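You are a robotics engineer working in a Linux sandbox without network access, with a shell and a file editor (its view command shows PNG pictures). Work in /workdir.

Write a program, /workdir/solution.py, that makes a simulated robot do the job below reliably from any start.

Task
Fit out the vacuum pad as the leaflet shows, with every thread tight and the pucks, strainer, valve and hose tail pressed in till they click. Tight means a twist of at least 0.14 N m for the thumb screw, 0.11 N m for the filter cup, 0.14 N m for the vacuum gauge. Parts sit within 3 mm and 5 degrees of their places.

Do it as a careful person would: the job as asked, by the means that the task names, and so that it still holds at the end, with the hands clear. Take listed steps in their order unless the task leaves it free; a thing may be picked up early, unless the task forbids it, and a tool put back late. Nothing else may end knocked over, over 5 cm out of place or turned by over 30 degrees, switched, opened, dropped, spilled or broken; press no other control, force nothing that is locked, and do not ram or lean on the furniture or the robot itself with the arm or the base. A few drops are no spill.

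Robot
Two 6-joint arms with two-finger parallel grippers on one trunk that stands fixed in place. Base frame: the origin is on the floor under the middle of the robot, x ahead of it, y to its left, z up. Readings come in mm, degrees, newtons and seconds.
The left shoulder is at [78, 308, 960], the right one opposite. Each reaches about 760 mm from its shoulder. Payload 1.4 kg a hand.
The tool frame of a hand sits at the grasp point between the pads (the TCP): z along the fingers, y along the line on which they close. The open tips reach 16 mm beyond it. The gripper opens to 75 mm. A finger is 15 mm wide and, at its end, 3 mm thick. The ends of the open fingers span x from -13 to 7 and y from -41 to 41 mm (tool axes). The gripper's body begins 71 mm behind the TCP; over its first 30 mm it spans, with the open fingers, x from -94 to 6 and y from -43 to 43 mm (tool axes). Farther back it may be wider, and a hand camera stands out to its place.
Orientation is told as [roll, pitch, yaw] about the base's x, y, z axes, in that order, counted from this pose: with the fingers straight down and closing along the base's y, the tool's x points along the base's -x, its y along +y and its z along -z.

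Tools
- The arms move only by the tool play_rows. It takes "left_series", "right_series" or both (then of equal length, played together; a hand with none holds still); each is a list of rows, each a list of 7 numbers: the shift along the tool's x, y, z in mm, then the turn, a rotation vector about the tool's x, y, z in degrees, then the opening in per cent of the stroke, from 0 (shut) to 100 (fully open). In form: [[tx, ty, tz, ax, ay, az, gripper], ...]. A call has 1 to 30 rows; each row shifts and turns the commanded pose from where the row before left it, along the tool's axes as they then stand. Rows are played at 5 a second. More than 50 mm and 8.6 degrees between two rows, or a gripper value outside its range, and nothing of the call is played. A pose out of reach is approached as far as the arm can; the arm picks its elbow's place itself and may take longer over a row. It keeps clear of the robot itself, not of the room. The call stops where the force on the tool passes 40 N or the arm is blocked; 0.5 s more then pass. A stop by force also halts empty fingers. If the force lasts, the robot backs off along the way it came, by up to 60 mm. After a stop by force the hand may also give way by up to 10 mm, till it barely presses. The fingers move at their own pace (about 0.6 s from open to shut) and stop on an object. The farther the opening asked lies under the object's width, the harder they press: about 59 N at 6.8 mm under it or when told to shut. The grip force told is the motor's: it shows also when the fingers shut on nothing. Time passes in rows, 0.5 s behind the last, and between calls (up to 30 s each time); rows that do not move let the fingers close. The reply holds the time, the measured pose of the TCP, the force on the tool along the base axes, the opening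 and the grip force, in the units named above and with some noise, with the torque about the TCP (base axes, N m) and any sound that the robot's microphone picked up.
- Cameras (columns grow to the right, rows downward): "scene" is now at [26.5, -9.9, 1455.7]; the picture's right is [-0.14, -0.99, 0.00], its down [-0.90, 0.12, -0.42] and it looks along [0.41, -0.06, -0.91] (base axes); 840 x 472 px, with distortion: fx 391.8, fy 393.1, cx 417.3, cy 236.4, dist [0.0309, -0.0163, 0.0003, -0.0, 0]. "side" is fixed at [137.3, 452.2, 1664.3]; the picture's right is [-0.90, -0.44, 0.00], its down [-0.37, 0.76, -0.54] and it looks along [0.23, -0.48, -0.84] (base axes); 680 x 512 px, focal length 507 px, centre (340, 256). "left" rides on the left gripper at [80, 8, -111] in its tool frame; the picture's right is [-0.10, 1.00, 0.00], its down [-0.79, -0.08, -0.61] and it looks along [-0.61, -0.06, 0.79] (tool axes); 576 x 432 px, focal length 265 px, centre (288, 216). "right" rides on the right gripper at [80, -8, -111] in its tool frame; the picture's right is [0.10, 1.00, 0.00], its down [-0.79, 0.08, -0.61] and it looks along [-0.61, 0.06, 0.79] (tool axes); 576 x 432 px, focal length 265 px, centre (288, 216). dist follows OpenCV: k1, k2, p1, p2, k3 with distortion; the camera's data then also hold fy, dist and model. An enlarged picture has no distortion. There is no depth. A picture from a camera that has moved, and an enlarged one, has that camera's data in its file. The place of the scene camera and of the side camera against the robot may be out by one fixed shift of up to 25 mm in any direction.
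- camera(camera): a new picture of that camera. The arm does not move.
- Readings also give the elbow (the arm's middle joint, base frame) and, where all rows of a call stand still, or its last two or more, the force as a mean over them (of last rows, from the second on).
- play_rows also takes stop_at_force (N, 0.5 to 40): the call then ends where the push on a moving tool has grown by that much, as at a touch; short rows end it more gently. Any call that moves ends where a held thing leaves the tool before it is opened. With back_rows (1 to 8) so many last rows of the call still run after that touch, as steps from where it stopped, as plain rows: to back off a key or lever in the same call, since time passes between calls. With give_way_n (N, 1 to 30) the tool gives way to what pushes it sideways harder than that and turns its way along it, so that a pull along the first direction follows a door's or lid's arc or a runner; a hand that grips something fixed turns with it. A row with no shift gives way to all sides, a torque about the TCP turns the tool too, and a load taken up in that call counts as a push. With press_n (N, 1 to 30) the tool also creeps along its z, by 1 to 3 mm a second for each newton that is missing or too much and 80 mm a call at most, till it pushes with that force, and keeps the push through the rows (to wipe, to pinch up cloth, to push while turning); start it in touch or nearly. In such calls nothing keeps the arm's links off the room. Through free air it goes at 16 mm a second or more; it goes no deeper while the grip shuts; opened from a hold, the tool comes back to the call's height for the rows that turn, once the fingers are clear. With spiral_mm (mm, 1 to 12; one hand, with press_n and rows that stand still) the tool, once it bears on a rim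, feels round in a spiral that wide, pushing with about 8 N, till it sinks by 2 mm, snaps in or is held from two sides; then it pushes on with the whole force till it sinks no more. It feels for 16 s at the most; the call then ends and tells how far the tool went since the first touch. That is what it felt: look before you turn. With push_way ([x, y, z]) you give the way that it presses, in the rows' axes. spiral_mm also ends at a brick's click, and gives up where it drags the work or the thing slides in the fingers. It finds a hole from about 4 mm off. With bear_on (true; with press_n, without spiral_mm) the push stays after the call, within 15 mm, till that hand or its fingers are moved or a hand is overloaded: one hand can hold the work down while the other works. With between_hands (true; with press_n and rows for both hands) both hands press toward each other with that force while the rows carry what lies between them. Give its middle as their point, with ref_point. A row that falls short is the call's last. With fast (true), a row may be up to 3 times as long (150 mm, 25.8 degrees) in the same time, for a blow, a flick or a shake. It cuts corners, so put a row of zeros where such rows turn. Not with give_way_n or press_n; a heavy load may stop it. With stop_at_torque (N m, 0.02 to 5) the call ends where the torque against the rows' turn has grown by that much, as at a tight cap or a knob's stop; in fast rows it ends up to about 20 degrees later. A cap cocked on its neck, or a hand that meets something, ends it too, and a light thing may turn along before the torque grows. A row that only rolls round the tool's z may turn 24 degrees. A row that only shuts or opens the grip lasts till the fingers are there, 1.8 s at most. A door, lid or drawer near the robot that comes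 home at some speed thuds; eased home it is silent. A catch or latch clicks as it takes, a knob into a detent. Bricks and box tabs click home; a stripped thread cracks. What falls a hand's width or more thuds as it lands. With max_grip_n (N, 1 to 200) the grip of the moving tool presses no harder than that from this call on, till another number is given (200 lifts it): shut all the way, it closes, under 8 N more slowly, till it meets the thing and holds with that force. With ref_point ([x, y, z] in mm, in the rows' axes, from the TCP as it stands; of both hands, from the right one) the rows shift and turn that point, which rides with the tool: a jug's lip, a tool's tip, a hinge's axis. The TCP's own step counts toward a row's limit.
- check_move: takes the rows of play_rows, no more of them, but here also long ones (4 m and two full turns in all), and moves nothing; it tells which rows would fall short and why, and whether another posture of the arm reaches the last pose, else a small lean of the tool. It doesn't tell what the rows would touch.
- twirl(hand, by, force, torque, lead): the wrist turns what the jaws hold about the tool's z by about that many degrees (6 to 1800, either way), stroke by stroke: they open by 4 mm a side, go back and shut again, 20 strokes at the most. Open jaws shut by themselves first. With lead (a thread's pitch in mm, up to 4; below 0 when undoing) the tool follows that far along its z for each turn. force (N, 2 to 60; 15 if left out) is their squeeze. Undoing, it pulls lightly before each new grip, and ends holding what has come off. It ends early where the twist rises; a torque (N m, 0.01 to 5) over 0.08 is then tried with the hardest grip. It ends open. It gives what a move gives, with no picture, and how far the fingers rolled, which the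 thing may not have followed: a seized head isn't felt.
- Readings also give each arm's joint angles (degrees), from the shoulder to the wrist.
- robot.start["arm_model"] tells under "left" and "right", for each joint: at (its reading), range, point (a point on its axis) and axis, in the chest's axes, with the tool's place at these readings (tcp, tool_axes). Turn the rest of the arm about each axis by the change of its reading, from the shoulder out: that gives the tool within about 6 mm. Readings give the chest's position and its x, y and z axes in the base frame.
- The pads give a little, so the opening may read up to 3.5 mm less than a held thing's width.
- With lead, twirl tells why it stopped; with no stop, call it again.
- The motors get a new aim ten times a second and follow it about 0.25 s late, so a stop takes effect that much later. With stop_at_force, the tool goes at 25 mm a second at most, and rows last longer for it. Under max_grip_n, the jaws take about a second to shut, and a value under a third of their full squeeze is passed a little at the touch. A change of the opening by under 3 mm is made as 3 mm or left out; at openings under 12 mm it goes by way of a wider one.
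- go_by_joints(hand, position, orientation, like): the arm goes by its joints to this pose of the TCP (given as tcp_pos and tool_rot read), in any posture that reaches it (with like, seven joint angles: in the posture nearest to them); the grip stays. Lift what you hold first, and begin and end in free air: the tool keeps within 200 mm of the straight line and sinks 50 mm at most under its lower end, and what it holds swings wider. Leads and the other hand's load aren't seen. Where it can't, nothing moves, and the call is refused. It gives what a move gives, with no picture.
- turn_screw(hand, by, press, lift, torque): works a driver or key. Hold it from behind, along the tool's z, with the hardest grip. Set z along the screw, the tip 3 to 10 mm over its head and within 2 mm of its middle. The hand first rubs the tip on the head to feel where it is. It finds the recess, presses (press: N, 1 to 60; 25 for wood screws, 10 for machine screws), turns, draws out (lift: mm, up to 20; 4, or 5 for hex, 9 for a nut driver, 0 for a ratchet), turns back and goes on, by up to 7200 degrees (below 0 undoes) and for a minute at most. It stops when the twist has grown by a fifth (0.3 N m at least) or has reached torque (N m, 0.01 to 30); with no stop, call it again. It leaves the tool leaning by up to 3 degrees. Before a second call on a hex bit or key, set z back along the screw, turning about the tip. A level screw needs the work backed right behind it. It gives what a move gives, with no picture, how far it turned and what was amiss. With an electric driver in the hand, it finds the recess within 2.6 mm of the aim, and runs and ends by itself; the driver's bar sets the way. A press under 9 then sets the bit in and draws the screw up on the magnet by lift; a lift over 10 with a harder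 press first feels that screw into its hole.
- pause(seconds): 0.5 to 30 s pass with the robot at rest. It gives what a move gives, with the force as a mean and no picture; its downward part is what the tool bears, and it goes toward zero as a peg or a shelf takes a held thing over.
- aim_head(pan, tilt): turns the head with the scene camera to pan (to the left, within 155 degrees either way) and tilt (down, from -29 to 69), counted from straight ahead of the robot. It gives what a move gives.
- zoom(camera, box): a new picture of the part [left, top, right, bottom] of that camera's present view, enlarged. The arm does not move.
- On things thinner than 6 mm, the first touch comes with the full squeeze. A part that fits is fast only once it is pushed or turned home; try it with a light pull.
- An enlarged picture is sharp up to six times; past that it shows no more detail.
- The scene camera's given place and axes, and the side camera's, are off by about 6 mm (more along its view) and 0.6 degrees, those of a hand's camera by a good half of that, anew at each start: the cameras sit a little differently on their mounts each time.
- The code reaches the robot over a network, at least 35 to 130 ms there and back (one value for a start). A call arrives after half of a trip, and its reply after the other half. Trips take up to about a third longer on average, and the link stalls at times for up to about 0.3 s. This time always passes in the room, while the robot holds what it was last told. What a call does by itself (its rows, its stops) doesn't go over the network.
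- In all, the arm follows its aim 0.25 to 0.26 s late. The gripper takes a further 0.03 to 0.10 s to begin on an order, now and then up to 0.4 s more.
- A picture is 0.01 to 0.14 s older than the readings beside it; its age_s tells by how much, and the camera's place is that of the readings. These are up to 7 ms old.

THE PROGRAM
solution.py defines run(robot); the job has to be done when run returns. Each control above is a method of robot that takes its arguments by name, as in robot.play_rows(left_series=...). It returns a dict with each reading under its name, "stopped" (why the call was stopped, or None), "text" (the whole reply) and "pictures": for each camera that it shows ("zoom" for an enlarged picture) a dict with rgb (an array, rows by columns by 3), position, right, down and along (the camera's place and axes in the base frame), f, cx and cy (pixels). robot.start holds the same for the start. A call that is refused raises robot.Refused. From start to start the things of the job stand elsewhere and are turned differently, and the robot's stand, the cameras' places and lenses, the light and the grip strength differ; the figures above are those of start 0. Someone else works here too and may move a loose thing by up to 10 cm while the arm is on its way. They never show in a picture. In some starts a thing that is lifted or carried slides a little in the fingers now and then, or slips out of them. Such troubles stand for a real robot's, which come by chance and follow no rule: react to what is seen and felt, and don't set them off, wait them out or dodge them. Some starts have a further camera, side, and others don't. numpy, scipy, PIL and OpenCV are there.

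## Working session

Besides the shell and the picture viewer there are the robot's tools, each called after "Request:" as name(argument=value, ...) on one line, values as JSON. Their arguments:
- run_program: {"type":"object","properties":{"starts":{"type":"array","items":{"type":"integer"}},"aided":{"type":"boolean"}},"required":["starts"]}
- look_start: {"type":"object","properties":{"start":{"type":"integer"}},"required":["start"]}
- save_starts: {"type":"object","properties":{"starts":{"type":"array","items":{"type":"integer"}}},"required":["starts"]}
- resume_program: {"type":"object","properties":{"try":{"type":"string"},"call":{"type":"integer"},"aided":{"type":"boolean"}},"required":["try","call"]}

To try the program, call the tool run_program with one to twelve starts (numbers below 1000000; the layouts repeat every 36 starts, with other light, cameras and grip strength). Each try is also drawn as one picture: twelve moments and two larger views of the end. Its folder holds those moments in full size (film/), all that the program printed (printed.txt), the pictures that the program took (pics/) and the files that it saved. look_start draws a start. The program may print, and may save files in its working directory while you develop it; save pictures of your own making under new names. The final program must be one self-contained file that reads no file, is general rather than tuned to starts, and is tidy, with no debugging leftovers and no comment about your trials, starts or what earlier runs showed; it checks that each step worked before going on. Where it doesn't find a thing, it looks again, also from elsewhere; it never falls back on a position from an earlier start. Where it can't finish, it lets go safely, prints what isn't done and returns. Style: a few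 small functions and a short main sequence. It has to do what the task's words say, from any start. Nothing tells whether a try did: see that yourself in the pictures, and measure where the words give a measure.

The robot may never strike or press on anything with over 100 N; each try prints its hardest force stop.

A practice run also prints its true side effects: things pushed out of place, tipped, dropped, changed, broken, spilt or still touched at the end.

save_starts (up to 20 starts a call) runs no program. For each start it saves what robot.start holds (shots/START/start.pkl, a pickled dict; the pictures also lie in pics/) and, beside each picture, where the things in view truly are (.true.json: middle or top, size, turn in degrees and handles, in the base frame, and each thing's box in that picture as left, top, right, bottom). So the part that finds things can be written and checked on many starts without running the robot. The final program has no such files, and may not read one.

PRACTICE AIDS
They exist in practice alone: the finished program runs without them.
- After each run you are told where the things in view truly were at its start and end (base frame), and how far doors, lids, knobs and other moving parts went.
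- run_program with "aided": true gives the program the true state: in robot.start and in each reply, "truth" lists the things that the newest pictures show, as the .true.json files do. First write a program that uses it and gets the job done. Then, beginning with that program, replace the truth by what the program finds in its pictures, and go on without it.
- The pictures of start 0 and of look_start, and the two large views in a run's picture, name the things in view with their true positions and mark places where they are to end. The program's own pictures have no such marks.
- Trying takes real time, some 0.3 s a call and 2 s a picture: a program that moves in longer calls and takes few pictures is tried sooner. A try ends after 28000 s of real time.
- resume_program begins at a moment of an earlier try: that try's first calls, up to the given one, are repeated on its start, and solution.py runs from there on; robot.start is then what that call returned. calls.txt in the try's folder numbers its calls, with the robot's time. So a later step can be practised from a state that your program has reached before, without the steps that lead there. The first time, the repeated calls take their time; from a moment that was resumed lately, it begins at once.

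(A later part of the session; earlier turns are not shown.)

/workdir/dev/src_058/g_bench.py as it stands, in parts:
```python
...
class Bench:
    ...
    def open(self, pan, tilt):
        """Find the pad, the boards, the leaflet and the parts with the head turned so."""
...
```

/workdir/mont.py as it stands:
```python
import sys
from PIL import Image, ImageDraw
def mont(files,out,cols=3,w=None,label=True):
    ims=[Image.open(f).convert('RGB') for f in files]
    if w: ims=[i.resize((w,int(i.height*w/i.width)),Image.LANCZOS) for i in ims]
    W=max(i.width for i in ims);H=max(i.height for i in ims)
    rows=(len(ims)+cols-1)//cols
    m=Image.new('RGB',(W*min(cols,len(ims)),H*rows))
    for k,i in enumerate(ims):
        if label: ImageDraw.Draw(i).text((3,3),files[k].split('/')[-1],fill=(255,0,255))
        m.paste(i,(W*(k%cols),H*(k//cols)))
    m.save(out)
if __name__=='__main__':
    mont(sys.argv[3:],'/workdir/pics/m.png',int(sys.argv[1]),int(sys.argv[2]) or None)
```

View /workdir/pics/m.png

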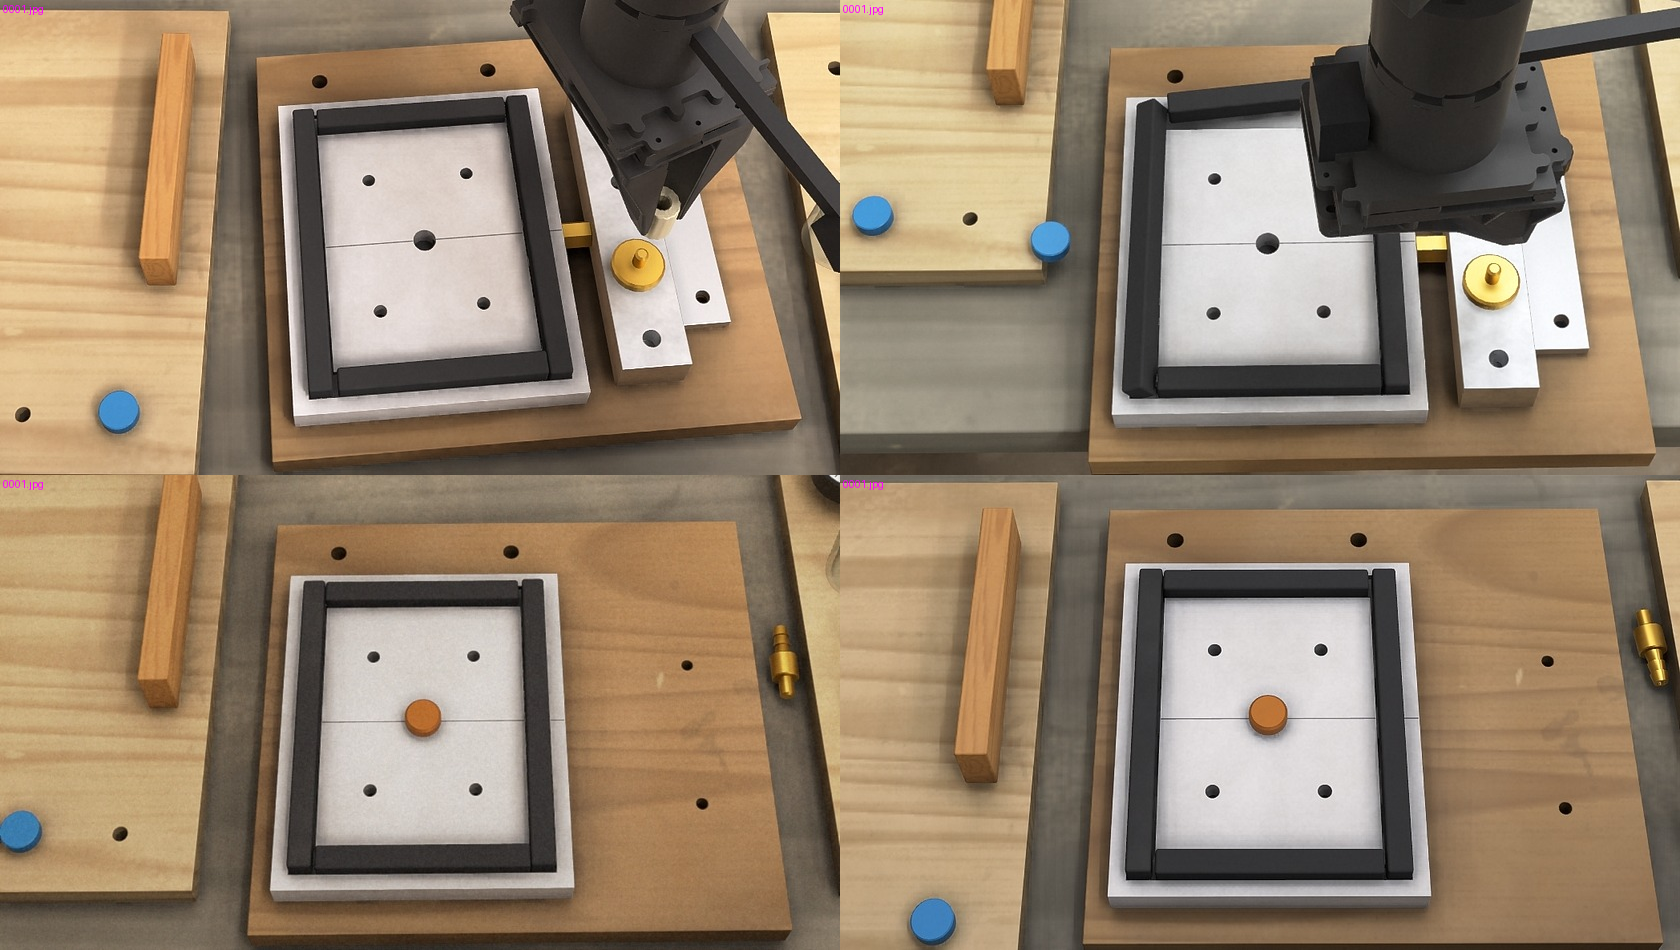

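```bash
cd /workdir; cat > dev/micro.py <<'E'
import cv2,numpy as np,sys
spots={13:dict(pad=(319,81),hole=(380,311),L8far=(305,118),L8near=(322,388),L9far=(516,103),L9near=(560,370),S10l=(322,122),S11l=(343,383),S11r=(543,363)),
 12:dict(pad=(338,78),hole=(370,315),L8far=(314,112),L8near=(300,390),L9far=(533,111),L9near=(543,388),S10l=(330,118),S11l=(318,385),S11r=(527,383)),
 9:dict(pad=(335,65),hole=(372,316),L8far=(310,100),L8near=(299,395),L9far=(544,100),L9near=(559,396),S10l=(327,108),S11l=(318,390),S11r=(540,390))}
s=int(sys.argv[1]); L=open(f'/workdir/runs/059_start{s}/mon.txt').read().split('\n')[:-1]
def g(k): return cv2.GaussianBlur(np.log(cv2.imread(f'/workdir/runs/059_start{s}/mon/%04d.jpg'%k,0).astype(np.float32)+10),(0,0),1.2)
prev=g(1)
for k in range(2,min(len(L),int(sys.argv[2]))+1):
    cur=g(k); out={}
    for n,(u,v) in spots[s].items():
        a=prev[v-13:v+14,u-13:u+14]; b=cur[v-13:v+14,u-13:u+14]
        gx,gy=cv2.Sobel((a+b)/2,-1,1,0)/8,cv2.Sobel((a+b)/2,-1,0,1)/8
        A=np.c_[gx.ravel(),gy.ravel(),np.ones(a.size),a.ravel()]; x,*_=np.linalg.lstsq(A,(a-b).ravel(),rcond=None); res=(A@x-(a-b).ravel()).std()
        if a.std()>0.15 and b.std()>0.15 and res<0.06: out[n]=x[:2]*0.45
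    big={n:d.round(2).tolist() for n,d in out.items() if np.hypot(*d)>0.1}
    if big: print(' '.join(L[k-1].split()[:3])[-48:],big)
    prev=cur
E
for a in "13 330" "12 178" "9 171"; do echo == $a; python3 dev/micro.py $a | cut -c1-260 | head -50; done; python3 mont.py 2 840 runs/059_start13/mon/0{279,280}.jpg
```

```text
== 13 330
16 1077.2 press_home>poke>line>follow {'L8far': [0.13, -0.03], 'L8near': [-0.29, -0.01]}
22 1085.9 press_home>poke>press>follow {'hole': [-0.09, 0.12], 'S11l': [-0.03, 0.11], 'S11r': [-0.1, 0.01]}
31 1121.4 fit_part>peck_in>line>follow {'L9far': [0.12, 0.07], 'L9near': [0.07, 0.11], 'S11l': [-0.03, 0.11]}
33 1125.0 fit_part>peck_in>stir>follow {'L9near': [-0.16, 0.01]}
34 1127.4 fit_part>peck_in>stir>follow {'L9near': [0.11, -0.02]}
42 1143.5 screw_home>twist>travel>go {'pad': [-0.12, -0.1], 'L9far': [-0.14, 0.06], 'S10l': [0.12, 0.03]}
47 1151.1 fit_part>screw_home>twist>grip {'L9near': [-0.11, 0.01]}
50 1154.0 screw_home>twist>stroke>follow {'S10l': [-0.12, -0.03]}
51 1155.0 screw_home>twist>stroke>follow {'S11r': [-0.1, -0.08]}
52 1156.0 screw_home>twist>stroke>follow {'S11r': [0.04, 0.11]}
53 1157.0 screw_home>twist>stroke>follow {'pad': [0.11, -0.02]}
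59 1165.6 fit_part>screw_home>twist>follow {'pad': [-0.11, -0.11], 'L8far': [0.1, -0.02], 'L9far': [-0.2, 0.07], 'L9near': [0.1, -0.05]}
61 1168.2 screw_home>twist>stroke>follow {'L8near': [0.1, -0.04]}
63 1170.3 screw_home>twist>stroke>follow {'S10l': [-0.13, 0.01], 'S11r': [0.06, 0.14]}
64 1171.2 screw_home>twist>stroke>follow {'pad': [0.03, 0.1], 'S11r': [-0.1, -0.15]}
65 1172.2 screw_home>twist>stroke>follow {'S11r': [0.1, 0.12]}
66 1173.2 screw_home>twist>stroke>follow {'pad': [0.1, -0.0]}
71 1178.4 fit_part>screw_home>twist {'S11r': [-0.09, -0.11]}
72 1181.8 fit_part>screw_home>twist>follow {'pad': [-0.1, -0.11], 'L8far': [0.1, -0.02], 'L9far': [-0.2, 0.07]}
76 1186.6 screw_home>twist>stroke>follow {'S10l': [-0.13, -0.03]}
77 1187.6 screw_home>twist>stroke>follow {'pad': [0.03, 0.11]}
78 1188.6 screw_home>twist>stroke>follow {'S11r': [0.05, 0.12]}
79 1189.7 screw_home>twist>stroke>follow {'pad': [0.14, 0.0]}
81 1191.7 screw_home>twist>stroke>follow {'L9near': [0.16, 0.03]}
83 1193.7 screw_home>twist>stroke>follow {'L9near': [-0.11, 0.02], 'S11r': [-0.1, -0.04]}
85 1198.4 fit_part>screw_home>twist>follow {'pad': [-0.12, -0.1], 'L8far': [0.12, -0.01], 'L9far': [-0.18, 0.07]}
88 1201.9 screw_home>twist>stroke>follow {'L9near': [-0.15, 0.02], 'S11r': [-0.15, -0.01]}
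89 1202.9 screw_home>twist>stroke>follow {'S10l': [-0.11, -0.0]}
90 1203.8 screw_home>twist>stroke>follow {'S11r': [-0.07, -0.15]}
91 1204.8 screw_home>twist>stroke>follow {'L9near': [-0.14, -0.01], 'S11r': [0.05, 0.21]}
93 1206.8 screw_home>twist>stroke>follow {'L9near': [0.12, -0.02]}
94 1207.8 screw_home>twist>stroke>follow {'L9near': [0.12, -0.02]}
98 1214.4 fit_part>screw_home>twist>follow {'pad': [-0.13, -0.11], 'L9far': [-0.17, 0.05]}
101 1217.9 screw_home>twist>stroke>follow {'L9near': [-0.11, 0.03], 'S11r': [-0.11, -0.0]}
102 1218.9 screw_home>twist>stroke>follow {'S10l': [-0.11, -0.02]}
104 1220.9 screw_home>twist>stroke>follow {'S11r': [0.04, 0.13]}
106 1222.8 screw_home>twist>stroke>follow {'L9near': [0.11, -0.03]}
107 1223.8 screw_home>twist>stroke>follow {'L9near': [0.11, 0.01]}
108 1224.8 screw_home>twist>stroke>follow {'L9near': [-0.12, 0.01]}
111 1230.4 fit_part>screw_home>twist>follow {'pad': [-0.12, -0.11], 'L9far': [-0.2, 0.06], 'L9near': [0.14, -0.05], 'S11r': [0.09, 0.05]}
113 1233.1 screw_home>twist>stroke>follow {'L9near': [-0.09, -0.04]}
114 1234.1 screw_home>twist>stroke>follow {'S11r': [-0.1, -0.02]}
115 1235.1 screw_home>twist>stroke>follow {'S10l': [-0.14, -0.03]}
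116 1236.1 screw_home>twist>stroke>follow {'pad': [0.03, 0.1], 'S11r': [-0.1, -0.11]}
117 1237.1 screw_home>twist>stroke>follow {'S11r': [0.05, 0.14]}
118 1238.6 screw_home>twist>stroke>follow {'pad': [0.13, -0.02]}
120 1242.4 fit_part>screw_home>twist>follow {'pad': [-0.11, -0.11], 'L9near': [0.2, -0.06], 'S10l': [0.17, 0.04], 'S11r': [0.11, -0.08]}
131 1260.3 cycle>twist>travel>go {'pad': [0.11, 0.08], 'L8far': [-0.11, 0.0]}
141 1272.7 cycle>twist>stroke>follow {'pad': [-0.14, 0.02]}
148 1282.2 cycle>twist>follow {'pad': [0.1, 0.09], 'L8far': [-0.14, 0.02]}
== 12 178
15 1042.6 rub>follow {'S11r': [0.05, -0.1]}
16 1045.7 rub>follow {'L9near': [0.11, -0.07], 'S11r': [-0.07, -0.13]}
17 1048.8 rub>follow {'L9near': [-0.09, 0.1], 'S11r': [-0.01, 0.21]}
18 1051.8 rub>follow {'S11r': [0.07, -0.11]}
20 1058.0 rub>follow {'S11r': [0.04, 0.15]}
21 1061.1 rub>follow {'S11r': [0.0, 0.12]}
22 1064.1 rub>follow {'S11l': [-0.03, -0.11]}
23 1067.2 rub>follow {'L9near': [0.06, 0.11], 'S11l': [0.03, 0.1]}
24 1070.3 rub>follow {'S11r': [-0.08, -0.12]}
25 1073.4 rub>follow {'S11r': [0.02, -0.14]}
29 1085.7 rub>follow {'L9near': [0.06, 0.09], 'S11r': [0.1, 0.27]}
30 1088.9 rub>follow {'S11r': [0.02, -0.16]}
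32 1095.0 rub>follow {'L9near': [0.02, 0.11]}
37 1110.5 rub>follow {'S11r': [-0.13, -0.24]}
41 1122.8 rub>follow {'S11r': [0.01, 0.16]}
44 1130.5 rub>line>follow {'hole': [-0.06, 0.1]}
46 1133.4 rub>line>follow {'hole': [-0.06, 0.12]}
47 1135.3 rub>line>follow {'hole': [0.04, -0.1]}
52 1142.7 rub>line>follow {'hole': [-0.09, 0.06]}
58 1151.4 rub>line>follow {'S11r': [-0.13, -0.19]}
72 1172.5 rub>line>follow {'S11l': [-0.03, 0.14]}
73 1174.2 rub>line>follow {'S11l': [0.04, -0.09]}
81 1206.8 pegs>peck_in>dip>follow {'S10l': [0.22, 0.32]}
82 1207.9 pegs>peck_in>line>follow {'S11l': [-0.01, 0.1]}
83 1208.9 pegs>peck_in>stir>follow {'S11l': [-0.0, -0.1]}
84 1211.2 pegs>stir>follow {'S10l': [0.6, 0.11]}
85 1213.5 pegs>stir>follow {'S10l': [0.31, -0.69]}
86 1215.8 pegs>stir>follow {'S10l': [0.22, 0.12]}
87 1218.1 pegs>stir>follow {'S10l': [-0.0, -0.43]}
89 1222.6 pegs>stir>follow {'pad': [-1.06, 0.56], 'S10l': [-0.69, 0.37]}
90 1224.7 pegs>line>follow {'S11l': [0.02, 0.1]}
94 1233.2 pegs>peck_in>dip>follow {'S11l': [-0.03, -0.11]}
95 1235.5 pegs>peck_in>dip>follow {'S10l': [-0.64, 0.5]}
96 1237.8 pegs>peck_in>dip>follow {'S10l': [0.06, -0.5]}
97 1240.1 pegs>peck_in>dip>follow {'L8far': [-0.17, -0.3], 'S10l': [-0.23, -0.13]}
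98 1242.9 pegs>peck_in>dip>follow {'pad': [-0.26, 0.45], 'S10l': [-0.09, 0.44]}
104 1256.0 pegs>peck_in>dip>follow {'S11l': [-0.01, -0.1]}
106 1261.2 pegs>peck_in>dip>follow {'S10l': [-0.26, 0.37]}
108 1263.5 pegs>peck_in>line>follow {'pad': [-0.06, 0.1]}
109 1264.5 pegs>peck_in>stir>follow {'pad': [0.08, 0.17], 'S10l': [0.04, 0.19]}
110 1266.8 pegs>stir>follow {'pad': [0.47, -0.39], 'S10l': [0.37, -0.46], 'S11r': [0.01, -0.11]}
111 1269.1 pegs>stir>follow {'S10l': [0.38, -0.35]}
112 1271.5 pegs>stir>follow {'S10l': [-0.16, -0.06]}
113 1273.8 pegs>stir>follow {'S10l': [0.0, 0.24]}
114 1276.1 pegs>stir>follow {'S10l': [0.24, -0.3]}
116 1280.5 pegs>line>follow {'S11l': [0.07, 0.12]}
117 1282.6 peck_in>arrive>travel>go {'pad': [0.39, -0.8], 'S11r': [-0.03, -0.1]}
118 1283.7 peck_in>arrive>line>follow {'S11r': [0.02, 0.14]}
123 1292.5 pegs>peck_in>stir>follow {'S10l': [0.03, 0.37]}
124 1294.7 pegs>stir>follow {'pad': [0.47, -0.28], 'S10l': [0.44, -0.29]}
== 9 171
11 1151.3 rub>travel>go {'pad': [-0.11, -0.06]}
12 1152.5 rub>settle>line>follow {'S11l': [-0.04, -0.1], 'S11r': [0.0, 0.12]}
17 1163.3 rub>follow {'L8near': [-0.04, -0.19]}
19 1169.7 rub>follow {'L8near': [0.02, 0.13], 'S11l': [0.01, 0.15], 'S11r': [0.0, 0.13]}
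20 1172.9 rub>follow {'L8near': [-0.03, -0.14]}
22 1179.3 rub>follow {'S11l': [-0.04, 0.12]}
25 1188.9 rub>follow {'S11l': [-0.02, 0.12]}
28 1198.6 rub>follow {'S11l': [0.02, 0.14]}
31 1208.2 rub>follow {'S11r': [0.0, 0.11]}
33 1214.5 rub>follow {'S11l': [-0.01, -0.11]}
34 1217.8 rub>follow {'S11l': [-0.01, 0.15]}
37 1227.5 rub>follow {'S11r': [0.0, 0.14]}
40 1237.1 rub>follow {'S11l': [0.02, 0.11], 'S11r': [0.02, 0.1]}
43 1246.7 rub>follow {'S11l': [-0.0, 0.1], 'S11r': [0.0, 0.1]}
46 1254.7 rub>line>follow {'pad': [-0.06, 0.08], 'hole': [-0.05, 0.12], 'L8near': [-0.01, 0.21], 'L9near': [-0.0, 0.11], 'S11l': [-0.01, 0.19], 'S11r': [0.0, 0.1]}
47 1256.7 rub>line>follow {'L8near': [-0.07, -0.2], 'S11l': [-0.07, -0.12]}
48 1257.9 rub>line>follow {'L8near': [0.04, 0.2], 'S11l': [0.05, 0.11]}
49 1259.7 rub>line>follow {'L8near': [-0.06, -0.2], 'S11l': [-0.07, -0.11]}
50 1260.9 rub>line>follow {'L8near': [0.04, 0.19], 'S11l': [0.07, 0.1]}
51 1262.7 rub>line>follow {'L8near': [-0.05, -0.19], 'S11l': [-0.08, -0.14]}
52 1263.9 rub>line>follow {'L8near': [0.06, 0.2], 'S11l': [0.03, 0.11]}
53 1265.7 rub>line>follow {'L8near': [-0.05, -0.19]}
54 1266.9 rub>line>follow {'L8near': [0.06, 0.19]}
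55 1268.7 rub>line>follow {'L8near': [-0.05, -0.18]}
56 1269.9 rub>line>follow {'L8near': [0.04, 0.2]}
57 1271.7 rub>line>follow {'L8near': [-0.04, -0.2], 'S11l': [-0.03, -0.12]}
58 1272.9 rub>line>follow {'L8near': [0.04, 0.21]}
59 1274.7 rub>line>follow {'L8near': [-0.05, -0.2]}
60 1275.9 rub>line>follow {'L8near': [0.03, 0.2]}
61 1277.7 rub>line>follow {'L8near': [-0.03, -0.19]}
62 1278.9 rub>line>follow {'L8near': [0.03, 0.2]}
63 1281.0 rub>line>follow {'L8near': [-0.05, -0.19]}
64 1282.2 rub>line>follow {'L8near': [0.06, 0.19], 'S11l': [0.03, 0.1]}
65 1284.0 rub>line>follow {'L8near': [-0.04, -0.19]}
66 1285.2 rub>line>follow {'L8near': [0.04, 0.18]}
67 1287.2 rub>line>follow {'L8near': [-0.04, -0.19], 'S11l': [-0.03, -0.1]}
68 1288.4 rub>line>follow {'L8near': [0.05, 0.21], 'S11l': [0.04, 0.14]}
69 1290.5 rub>line>follow {'L8near': [-0.05, -0.2], 'S11l': [-0.06, -0.16]}
70 1291.7 rub>line>follow {'L8near': [0.03, 0.2], 'S11l': [0.05, 0.13]}
71 1293.5 rub>line>follow {'L8near': [-0.03, -0.2], 'S11l': [-0.02, -0.11]}
72 1294.7 rub>line>follow {'L8near': [0.05, 0.21], 'S11l': [0.04, 0.12]}
73 1296.7 rub>line>follow {'L8near': [-0.06, -0.19], 'S11l': [-0.06, -0.12], 'S11r': [0.0, 0.12]}
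74 1297.9 rub>line>follow {'L8near': [0.06, 0.2], 'S11l': [0.05, 0.1]}
75 1299.7 rub>line>follow {'L8near': [-0.05, -0.2], 'S11l': [-0.02, -0.11]}
76 1301.1 rub>line>follow {'L8near': [0.06, 0.2], 'S11l': [0.07, 0.19], 'S11r': [0.02, -0.17]}
77 1302.5 rub>grip {'S11l': [-0.02, 0.19], 'S11r': [-0.03, 0.11]}
79 1329.2 peck_in>arrive>line>follow {'S11l': [-0.08, -0.18]}
81 1335.0 pegs>peck_in>dip>follow {'L8near': [-0.02, -0.12]}
82 1337.4 pegs>peck_in>dip>follow {'L8near': [0.02, 0.1], 'L9far': [0.03, 0.1], 'S10l': [-0.09, 0.07]}
84 1341.2 pegs>peck_in>dip>follow {'L8near': [-0.04, -0.18]}
```

View /workdir/pics/m.png

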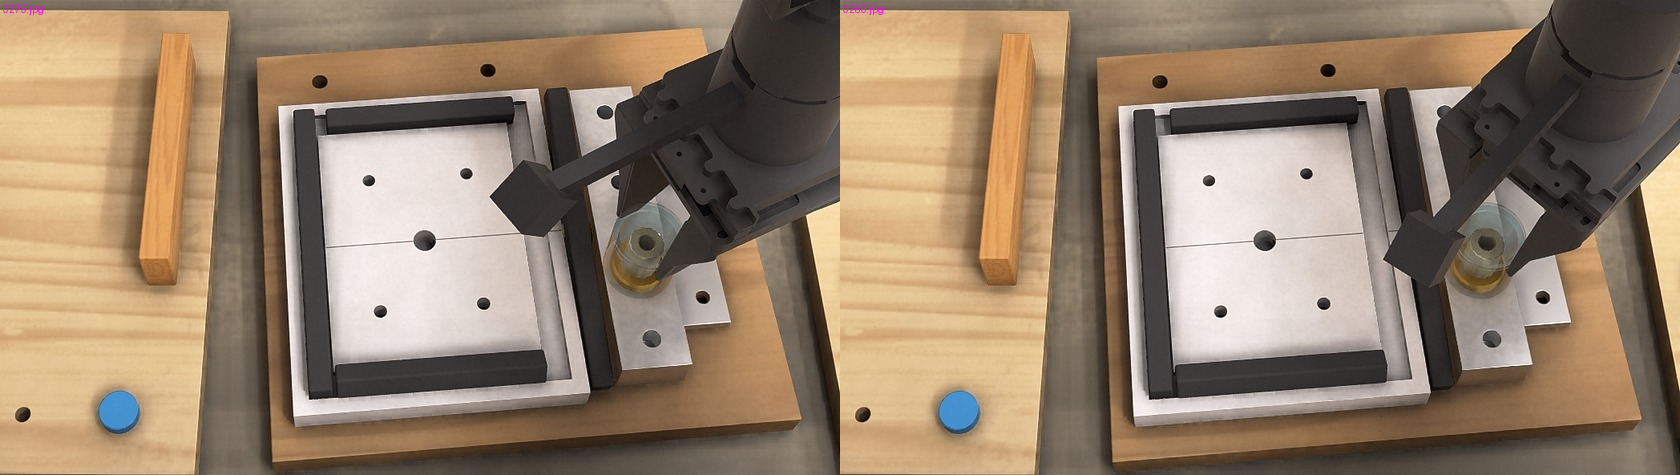

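```bash
cd /workdir; ls; ls src dev; wc -l src/*; cat src/i_main*
```

```text
build.py
dev
lst.py
mont.py
pics
runs
sh.py
shots
solution.py
src
start0
dev:
__pycache__
a1.py
a2.py
cal.pkl
cal2.pkl
cal_1.0.pkl
cal_1.0.pkl2
cal_2.2.pkl
cal_2.2.pkl2
ck
conv.py
cu.py
dbg.py
dims.py
ed.py
ex.py
ex_old.py
fg.py
final.py
final_055.py
fp.py
hr.py
kin.py
lf.py
lib.py
ls.py
micro.py
p1.py
p2.py
p3.py
p4.py
p_a.py
p_b.py
p_c.py
p_d.py
p_e.py
p_f.py
p_g.py
pk.py
probe.py
q1.py
q2.py
q3.py
q4.py
roll1.py
roll2.py
roll3.py
src_057
src_058
src_ctx10
src_ctx11
src_ctx12
src_ctx2
src_ctx4
src_ctx5
src_ctx6
src_ctx7
src_ctx8
src_ctx9
st1.py
st2.py
st3.py
sv0.pkl
sv1.pkl
sv10.pkl
sv11.pkl
sv2.pkl
sv3.pkl
sv4.pkl
sv5.pkl
sv6.pkl
sv7.pkl
sv8.pkl
sv9.pkl
t1.py
t10.py
t2.py
t3.py
t4.py
t5.py
t6.py
t7.py
t8.py
t9.py
truth.txt
u1.py
u2.py
u3.py
u4.py
u5.py
u6.py
u7.py
u8.py
u9.py
v1.py
v2.py
v3.py
v4.py
vis.py
w1.py
w2.py
w3.py
w4.py
w5.py
x1.py
x2.py
y1.py
y2.py
z1.py
z2.py
z3.py
z4.py
z5.py
z6.py

src:
a_geometry.py
b_shapes.py
c_vision.py
d_survey.py
e_arm.py
f_plan.py
g_bench.py
h_skills.py
i_main.py
   132 src/a_geometry.py
   259 src/b_shapes.py
   233 src/c_vision.py
   183 src/d_survey.py
   255 src/e_arm.py
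   227 src/f_plan.py
   263 src/g_bench.py
   554 src/h_skills.py
   128 src/i_main.py
  2234 total
# ---------------------------------------------------------------- the job

def leaflet_steps():
    """The seats in the leaflet's order."""
    return [
        Seat("manifold", "pad", (0, -109, -17), 0, slide_in, rest_home),
        *(Seat("screw", "manifold", (x, -36, 6), 14, peck_in, screw_home) for x in (40, -40)),
        *(Seat("puck", "pad", (x, y, 0), 9, peck_in, click_home) for x, y in PUCK_HOLES),
        Seat("strainer", "pad", (0, 0, 0), 9, peck_in, click_home),
        *(Seat("long strip", "pad", (0, 60 * way, 1.5), 0, lay_in, bed_home, yaw=90 - 90 * way) for way in (1, -1)),
        *(Seat("short strip", "pad", (75 * way, 0, 1.5), 0, lay_in, bed_home, yaw=-90 * way) for way in (1, -1)),
        Seat("fence", "pad", (114, 0, -17), 12, peck_in, press_home, yaw=90),
        Seat("cartridge", "manifold", (-28, 0, 30), 11, peck_in, press_home),
        Seat("cup", "manifold", (-28, 0, 24), 30, peck_in, screw_home),
        Seat("gauge", "manifold", (22, 0, 26.2), 8.8, peck_in, screw_home),
        Seat("hose tail", "manifold", (-67, 0, 24), 11, peck_in, click_home),
        Seat("valve", "manifold", (66.5, 0, 24), 11, peck_in, click_home),
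    ]


def fit_part(bench, seat):
    """Bring a part onto its seat, unless it is there already, and make it fast."""
    clear_away(bench, [thing for thing in bench.loose if thing.kind != seat.kind and not free_run(bench, thing, -12)])
    for thing in list(bench.loose):
        off = gap(seat.pose(bench) @ symmetries(seat.kind), thing.T)
        if thing.kind == seat.kind and not (seat.thing or seat.redo) and (abs(off) < [3, 3, seat.ready, 6, 6, 9]).all(1).any():
            adopt(bench, seat, thing)
    if seat.thing is None:
        seat.redo = False
        hand = fetch(bench, seat)
        bench.link.clicked = False
        seat.put(bench, hand, seat)
        adopt(bench, seat, let_go(hand))
        behold(bench, hand, seat)
    else:
        behold(bench, None, seat)
    seat.fasten(bench, seat)
    seat.thing.T = seat.thing.T if seat.kind == "manifold" else seat.pose(bench)
    seat.done, bench.link.clicked = True, False


def review(bench, seats):
    """Look again at the strips and the fence, which only lie in their seats, and feel for those that look doubtful."""
    for seat in seats:
        if seat.done and seat.kind in ("long strip", "short strip", "fence"):
            with contextlib.suppress(Misfit):
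                askew = (abs(behold(bench, None, seat)) > [2.6, 2, 1.7, 2.5, 1.4, 1]).any()
                if askew or ("strip" in seat.kind and seat.thing.quality < 0.78):
                    seat.fasten(bench, seat)
                seat.thing.T = seat.pose(bench)


def fit_all(bench, seats):
    """Fit the parts in their order, and again those that don't stay in place; returns the trouble that ends it, if any."""
    for _ in range(4):
        for seat in seats:
            if not seat.done: note("=====", seats.index(seat), seat.kind, bench.link.reply["time"])  # DEBUG
            trouble = None if seat.done else persist(bench, fit_part, seat)
            if trouble:
                return trouble
        note("===== review", bench.link.reply["time"])  # DEBUG
        trouble = persist(bench, review, seats, tries=3)
        if all(seat.done for seat in seats):
            return None
    return trouble or "parts keep coming out of their seats"


def stand_back(bench):
    """Lay down what a hand still holds and get the hands clear."""
    for hand in bench.hands:
        if hand.held and abs(hand.reading("grip_width") - hand.width) < 4:
            with contextlib.suppress(OutOfReach):
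                lift(hand)
            set_down(bench, hand, bench.route(hand.held.kind, None, keep_out=200))
        elif not hand.parked:
            hand.width = min(hand.reading("grip_width"), 60)
            with contextlib.suppress(Trouble):
                let_go(hand)
    for hand in bench.hands:
        hand.park(bench.relief())


def persist(bench, action, *arguments, tries=10):
    """Do something, looking anew and trying again after trouble; returns the last trouble if it can't be done."""
    bench.misses = 0
    for hand in bench.hands:
        hand.setbacks = []
    for bench.failures in range(tries):
        try:
            if bench.upset:
                stand_back(bench)
                bench.survey()
            bench.upset = False
            return action(bench, *arguments)
        except (Trouble, ValueError, IndexError) as trouble:
            bench.upset, last = bench.upset or not isinstance(trouble, Misfit), trouble
            print(f"Trying again, as {trouble}")
            for hand in bench.hands:
                hand.setbacks += [hand.pose()] * (not hand.parked and not isinstance(trouble, Misfit))
            note("TROUBLE", trouble, bench.link.reply["time"])  # DEBUG
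            if not isinstance(trouble, Trouble): note(__import__("traceback").format_exc())  # DEBUG
    return last


def get_ready(robot):
    """Find the work, with the head turned further ways if need be, and tie both arms to it; None if that fails."""
    for pan, tilt in (0, 56), (0, 48), (20, 56), (-20, 56):
        bench = Bench(robot)
        try:
            bench.open(pan, tilt)
            for hand, board in zip(bench.hands, bench.boards):
                bench.calibrate(hand, board)
            return bench
        except Trouble as trouble:
            print(f"Looking again: {trouble}")


def run(robot):
    bench, seats = get_ready(robot), leaflet_steps()
    if bench is None:
        return print("Not done: the work could not be made out, so nothing is fitted")
    persist(bench, clear_way)
    persist(bench, draw_near, tries=3)
    sealed = [seat.kind for seat in seats].index("fence")
    trouble = fit_all(bench, seats[:sealed]) or fit_all(bench, seats)
    if trouble:
        print(f"Not done, because {trouble}:", ", ".join(seat.kind for seat in seats if not seat.done))
    persist(bench, stand_back, tries=3)
```

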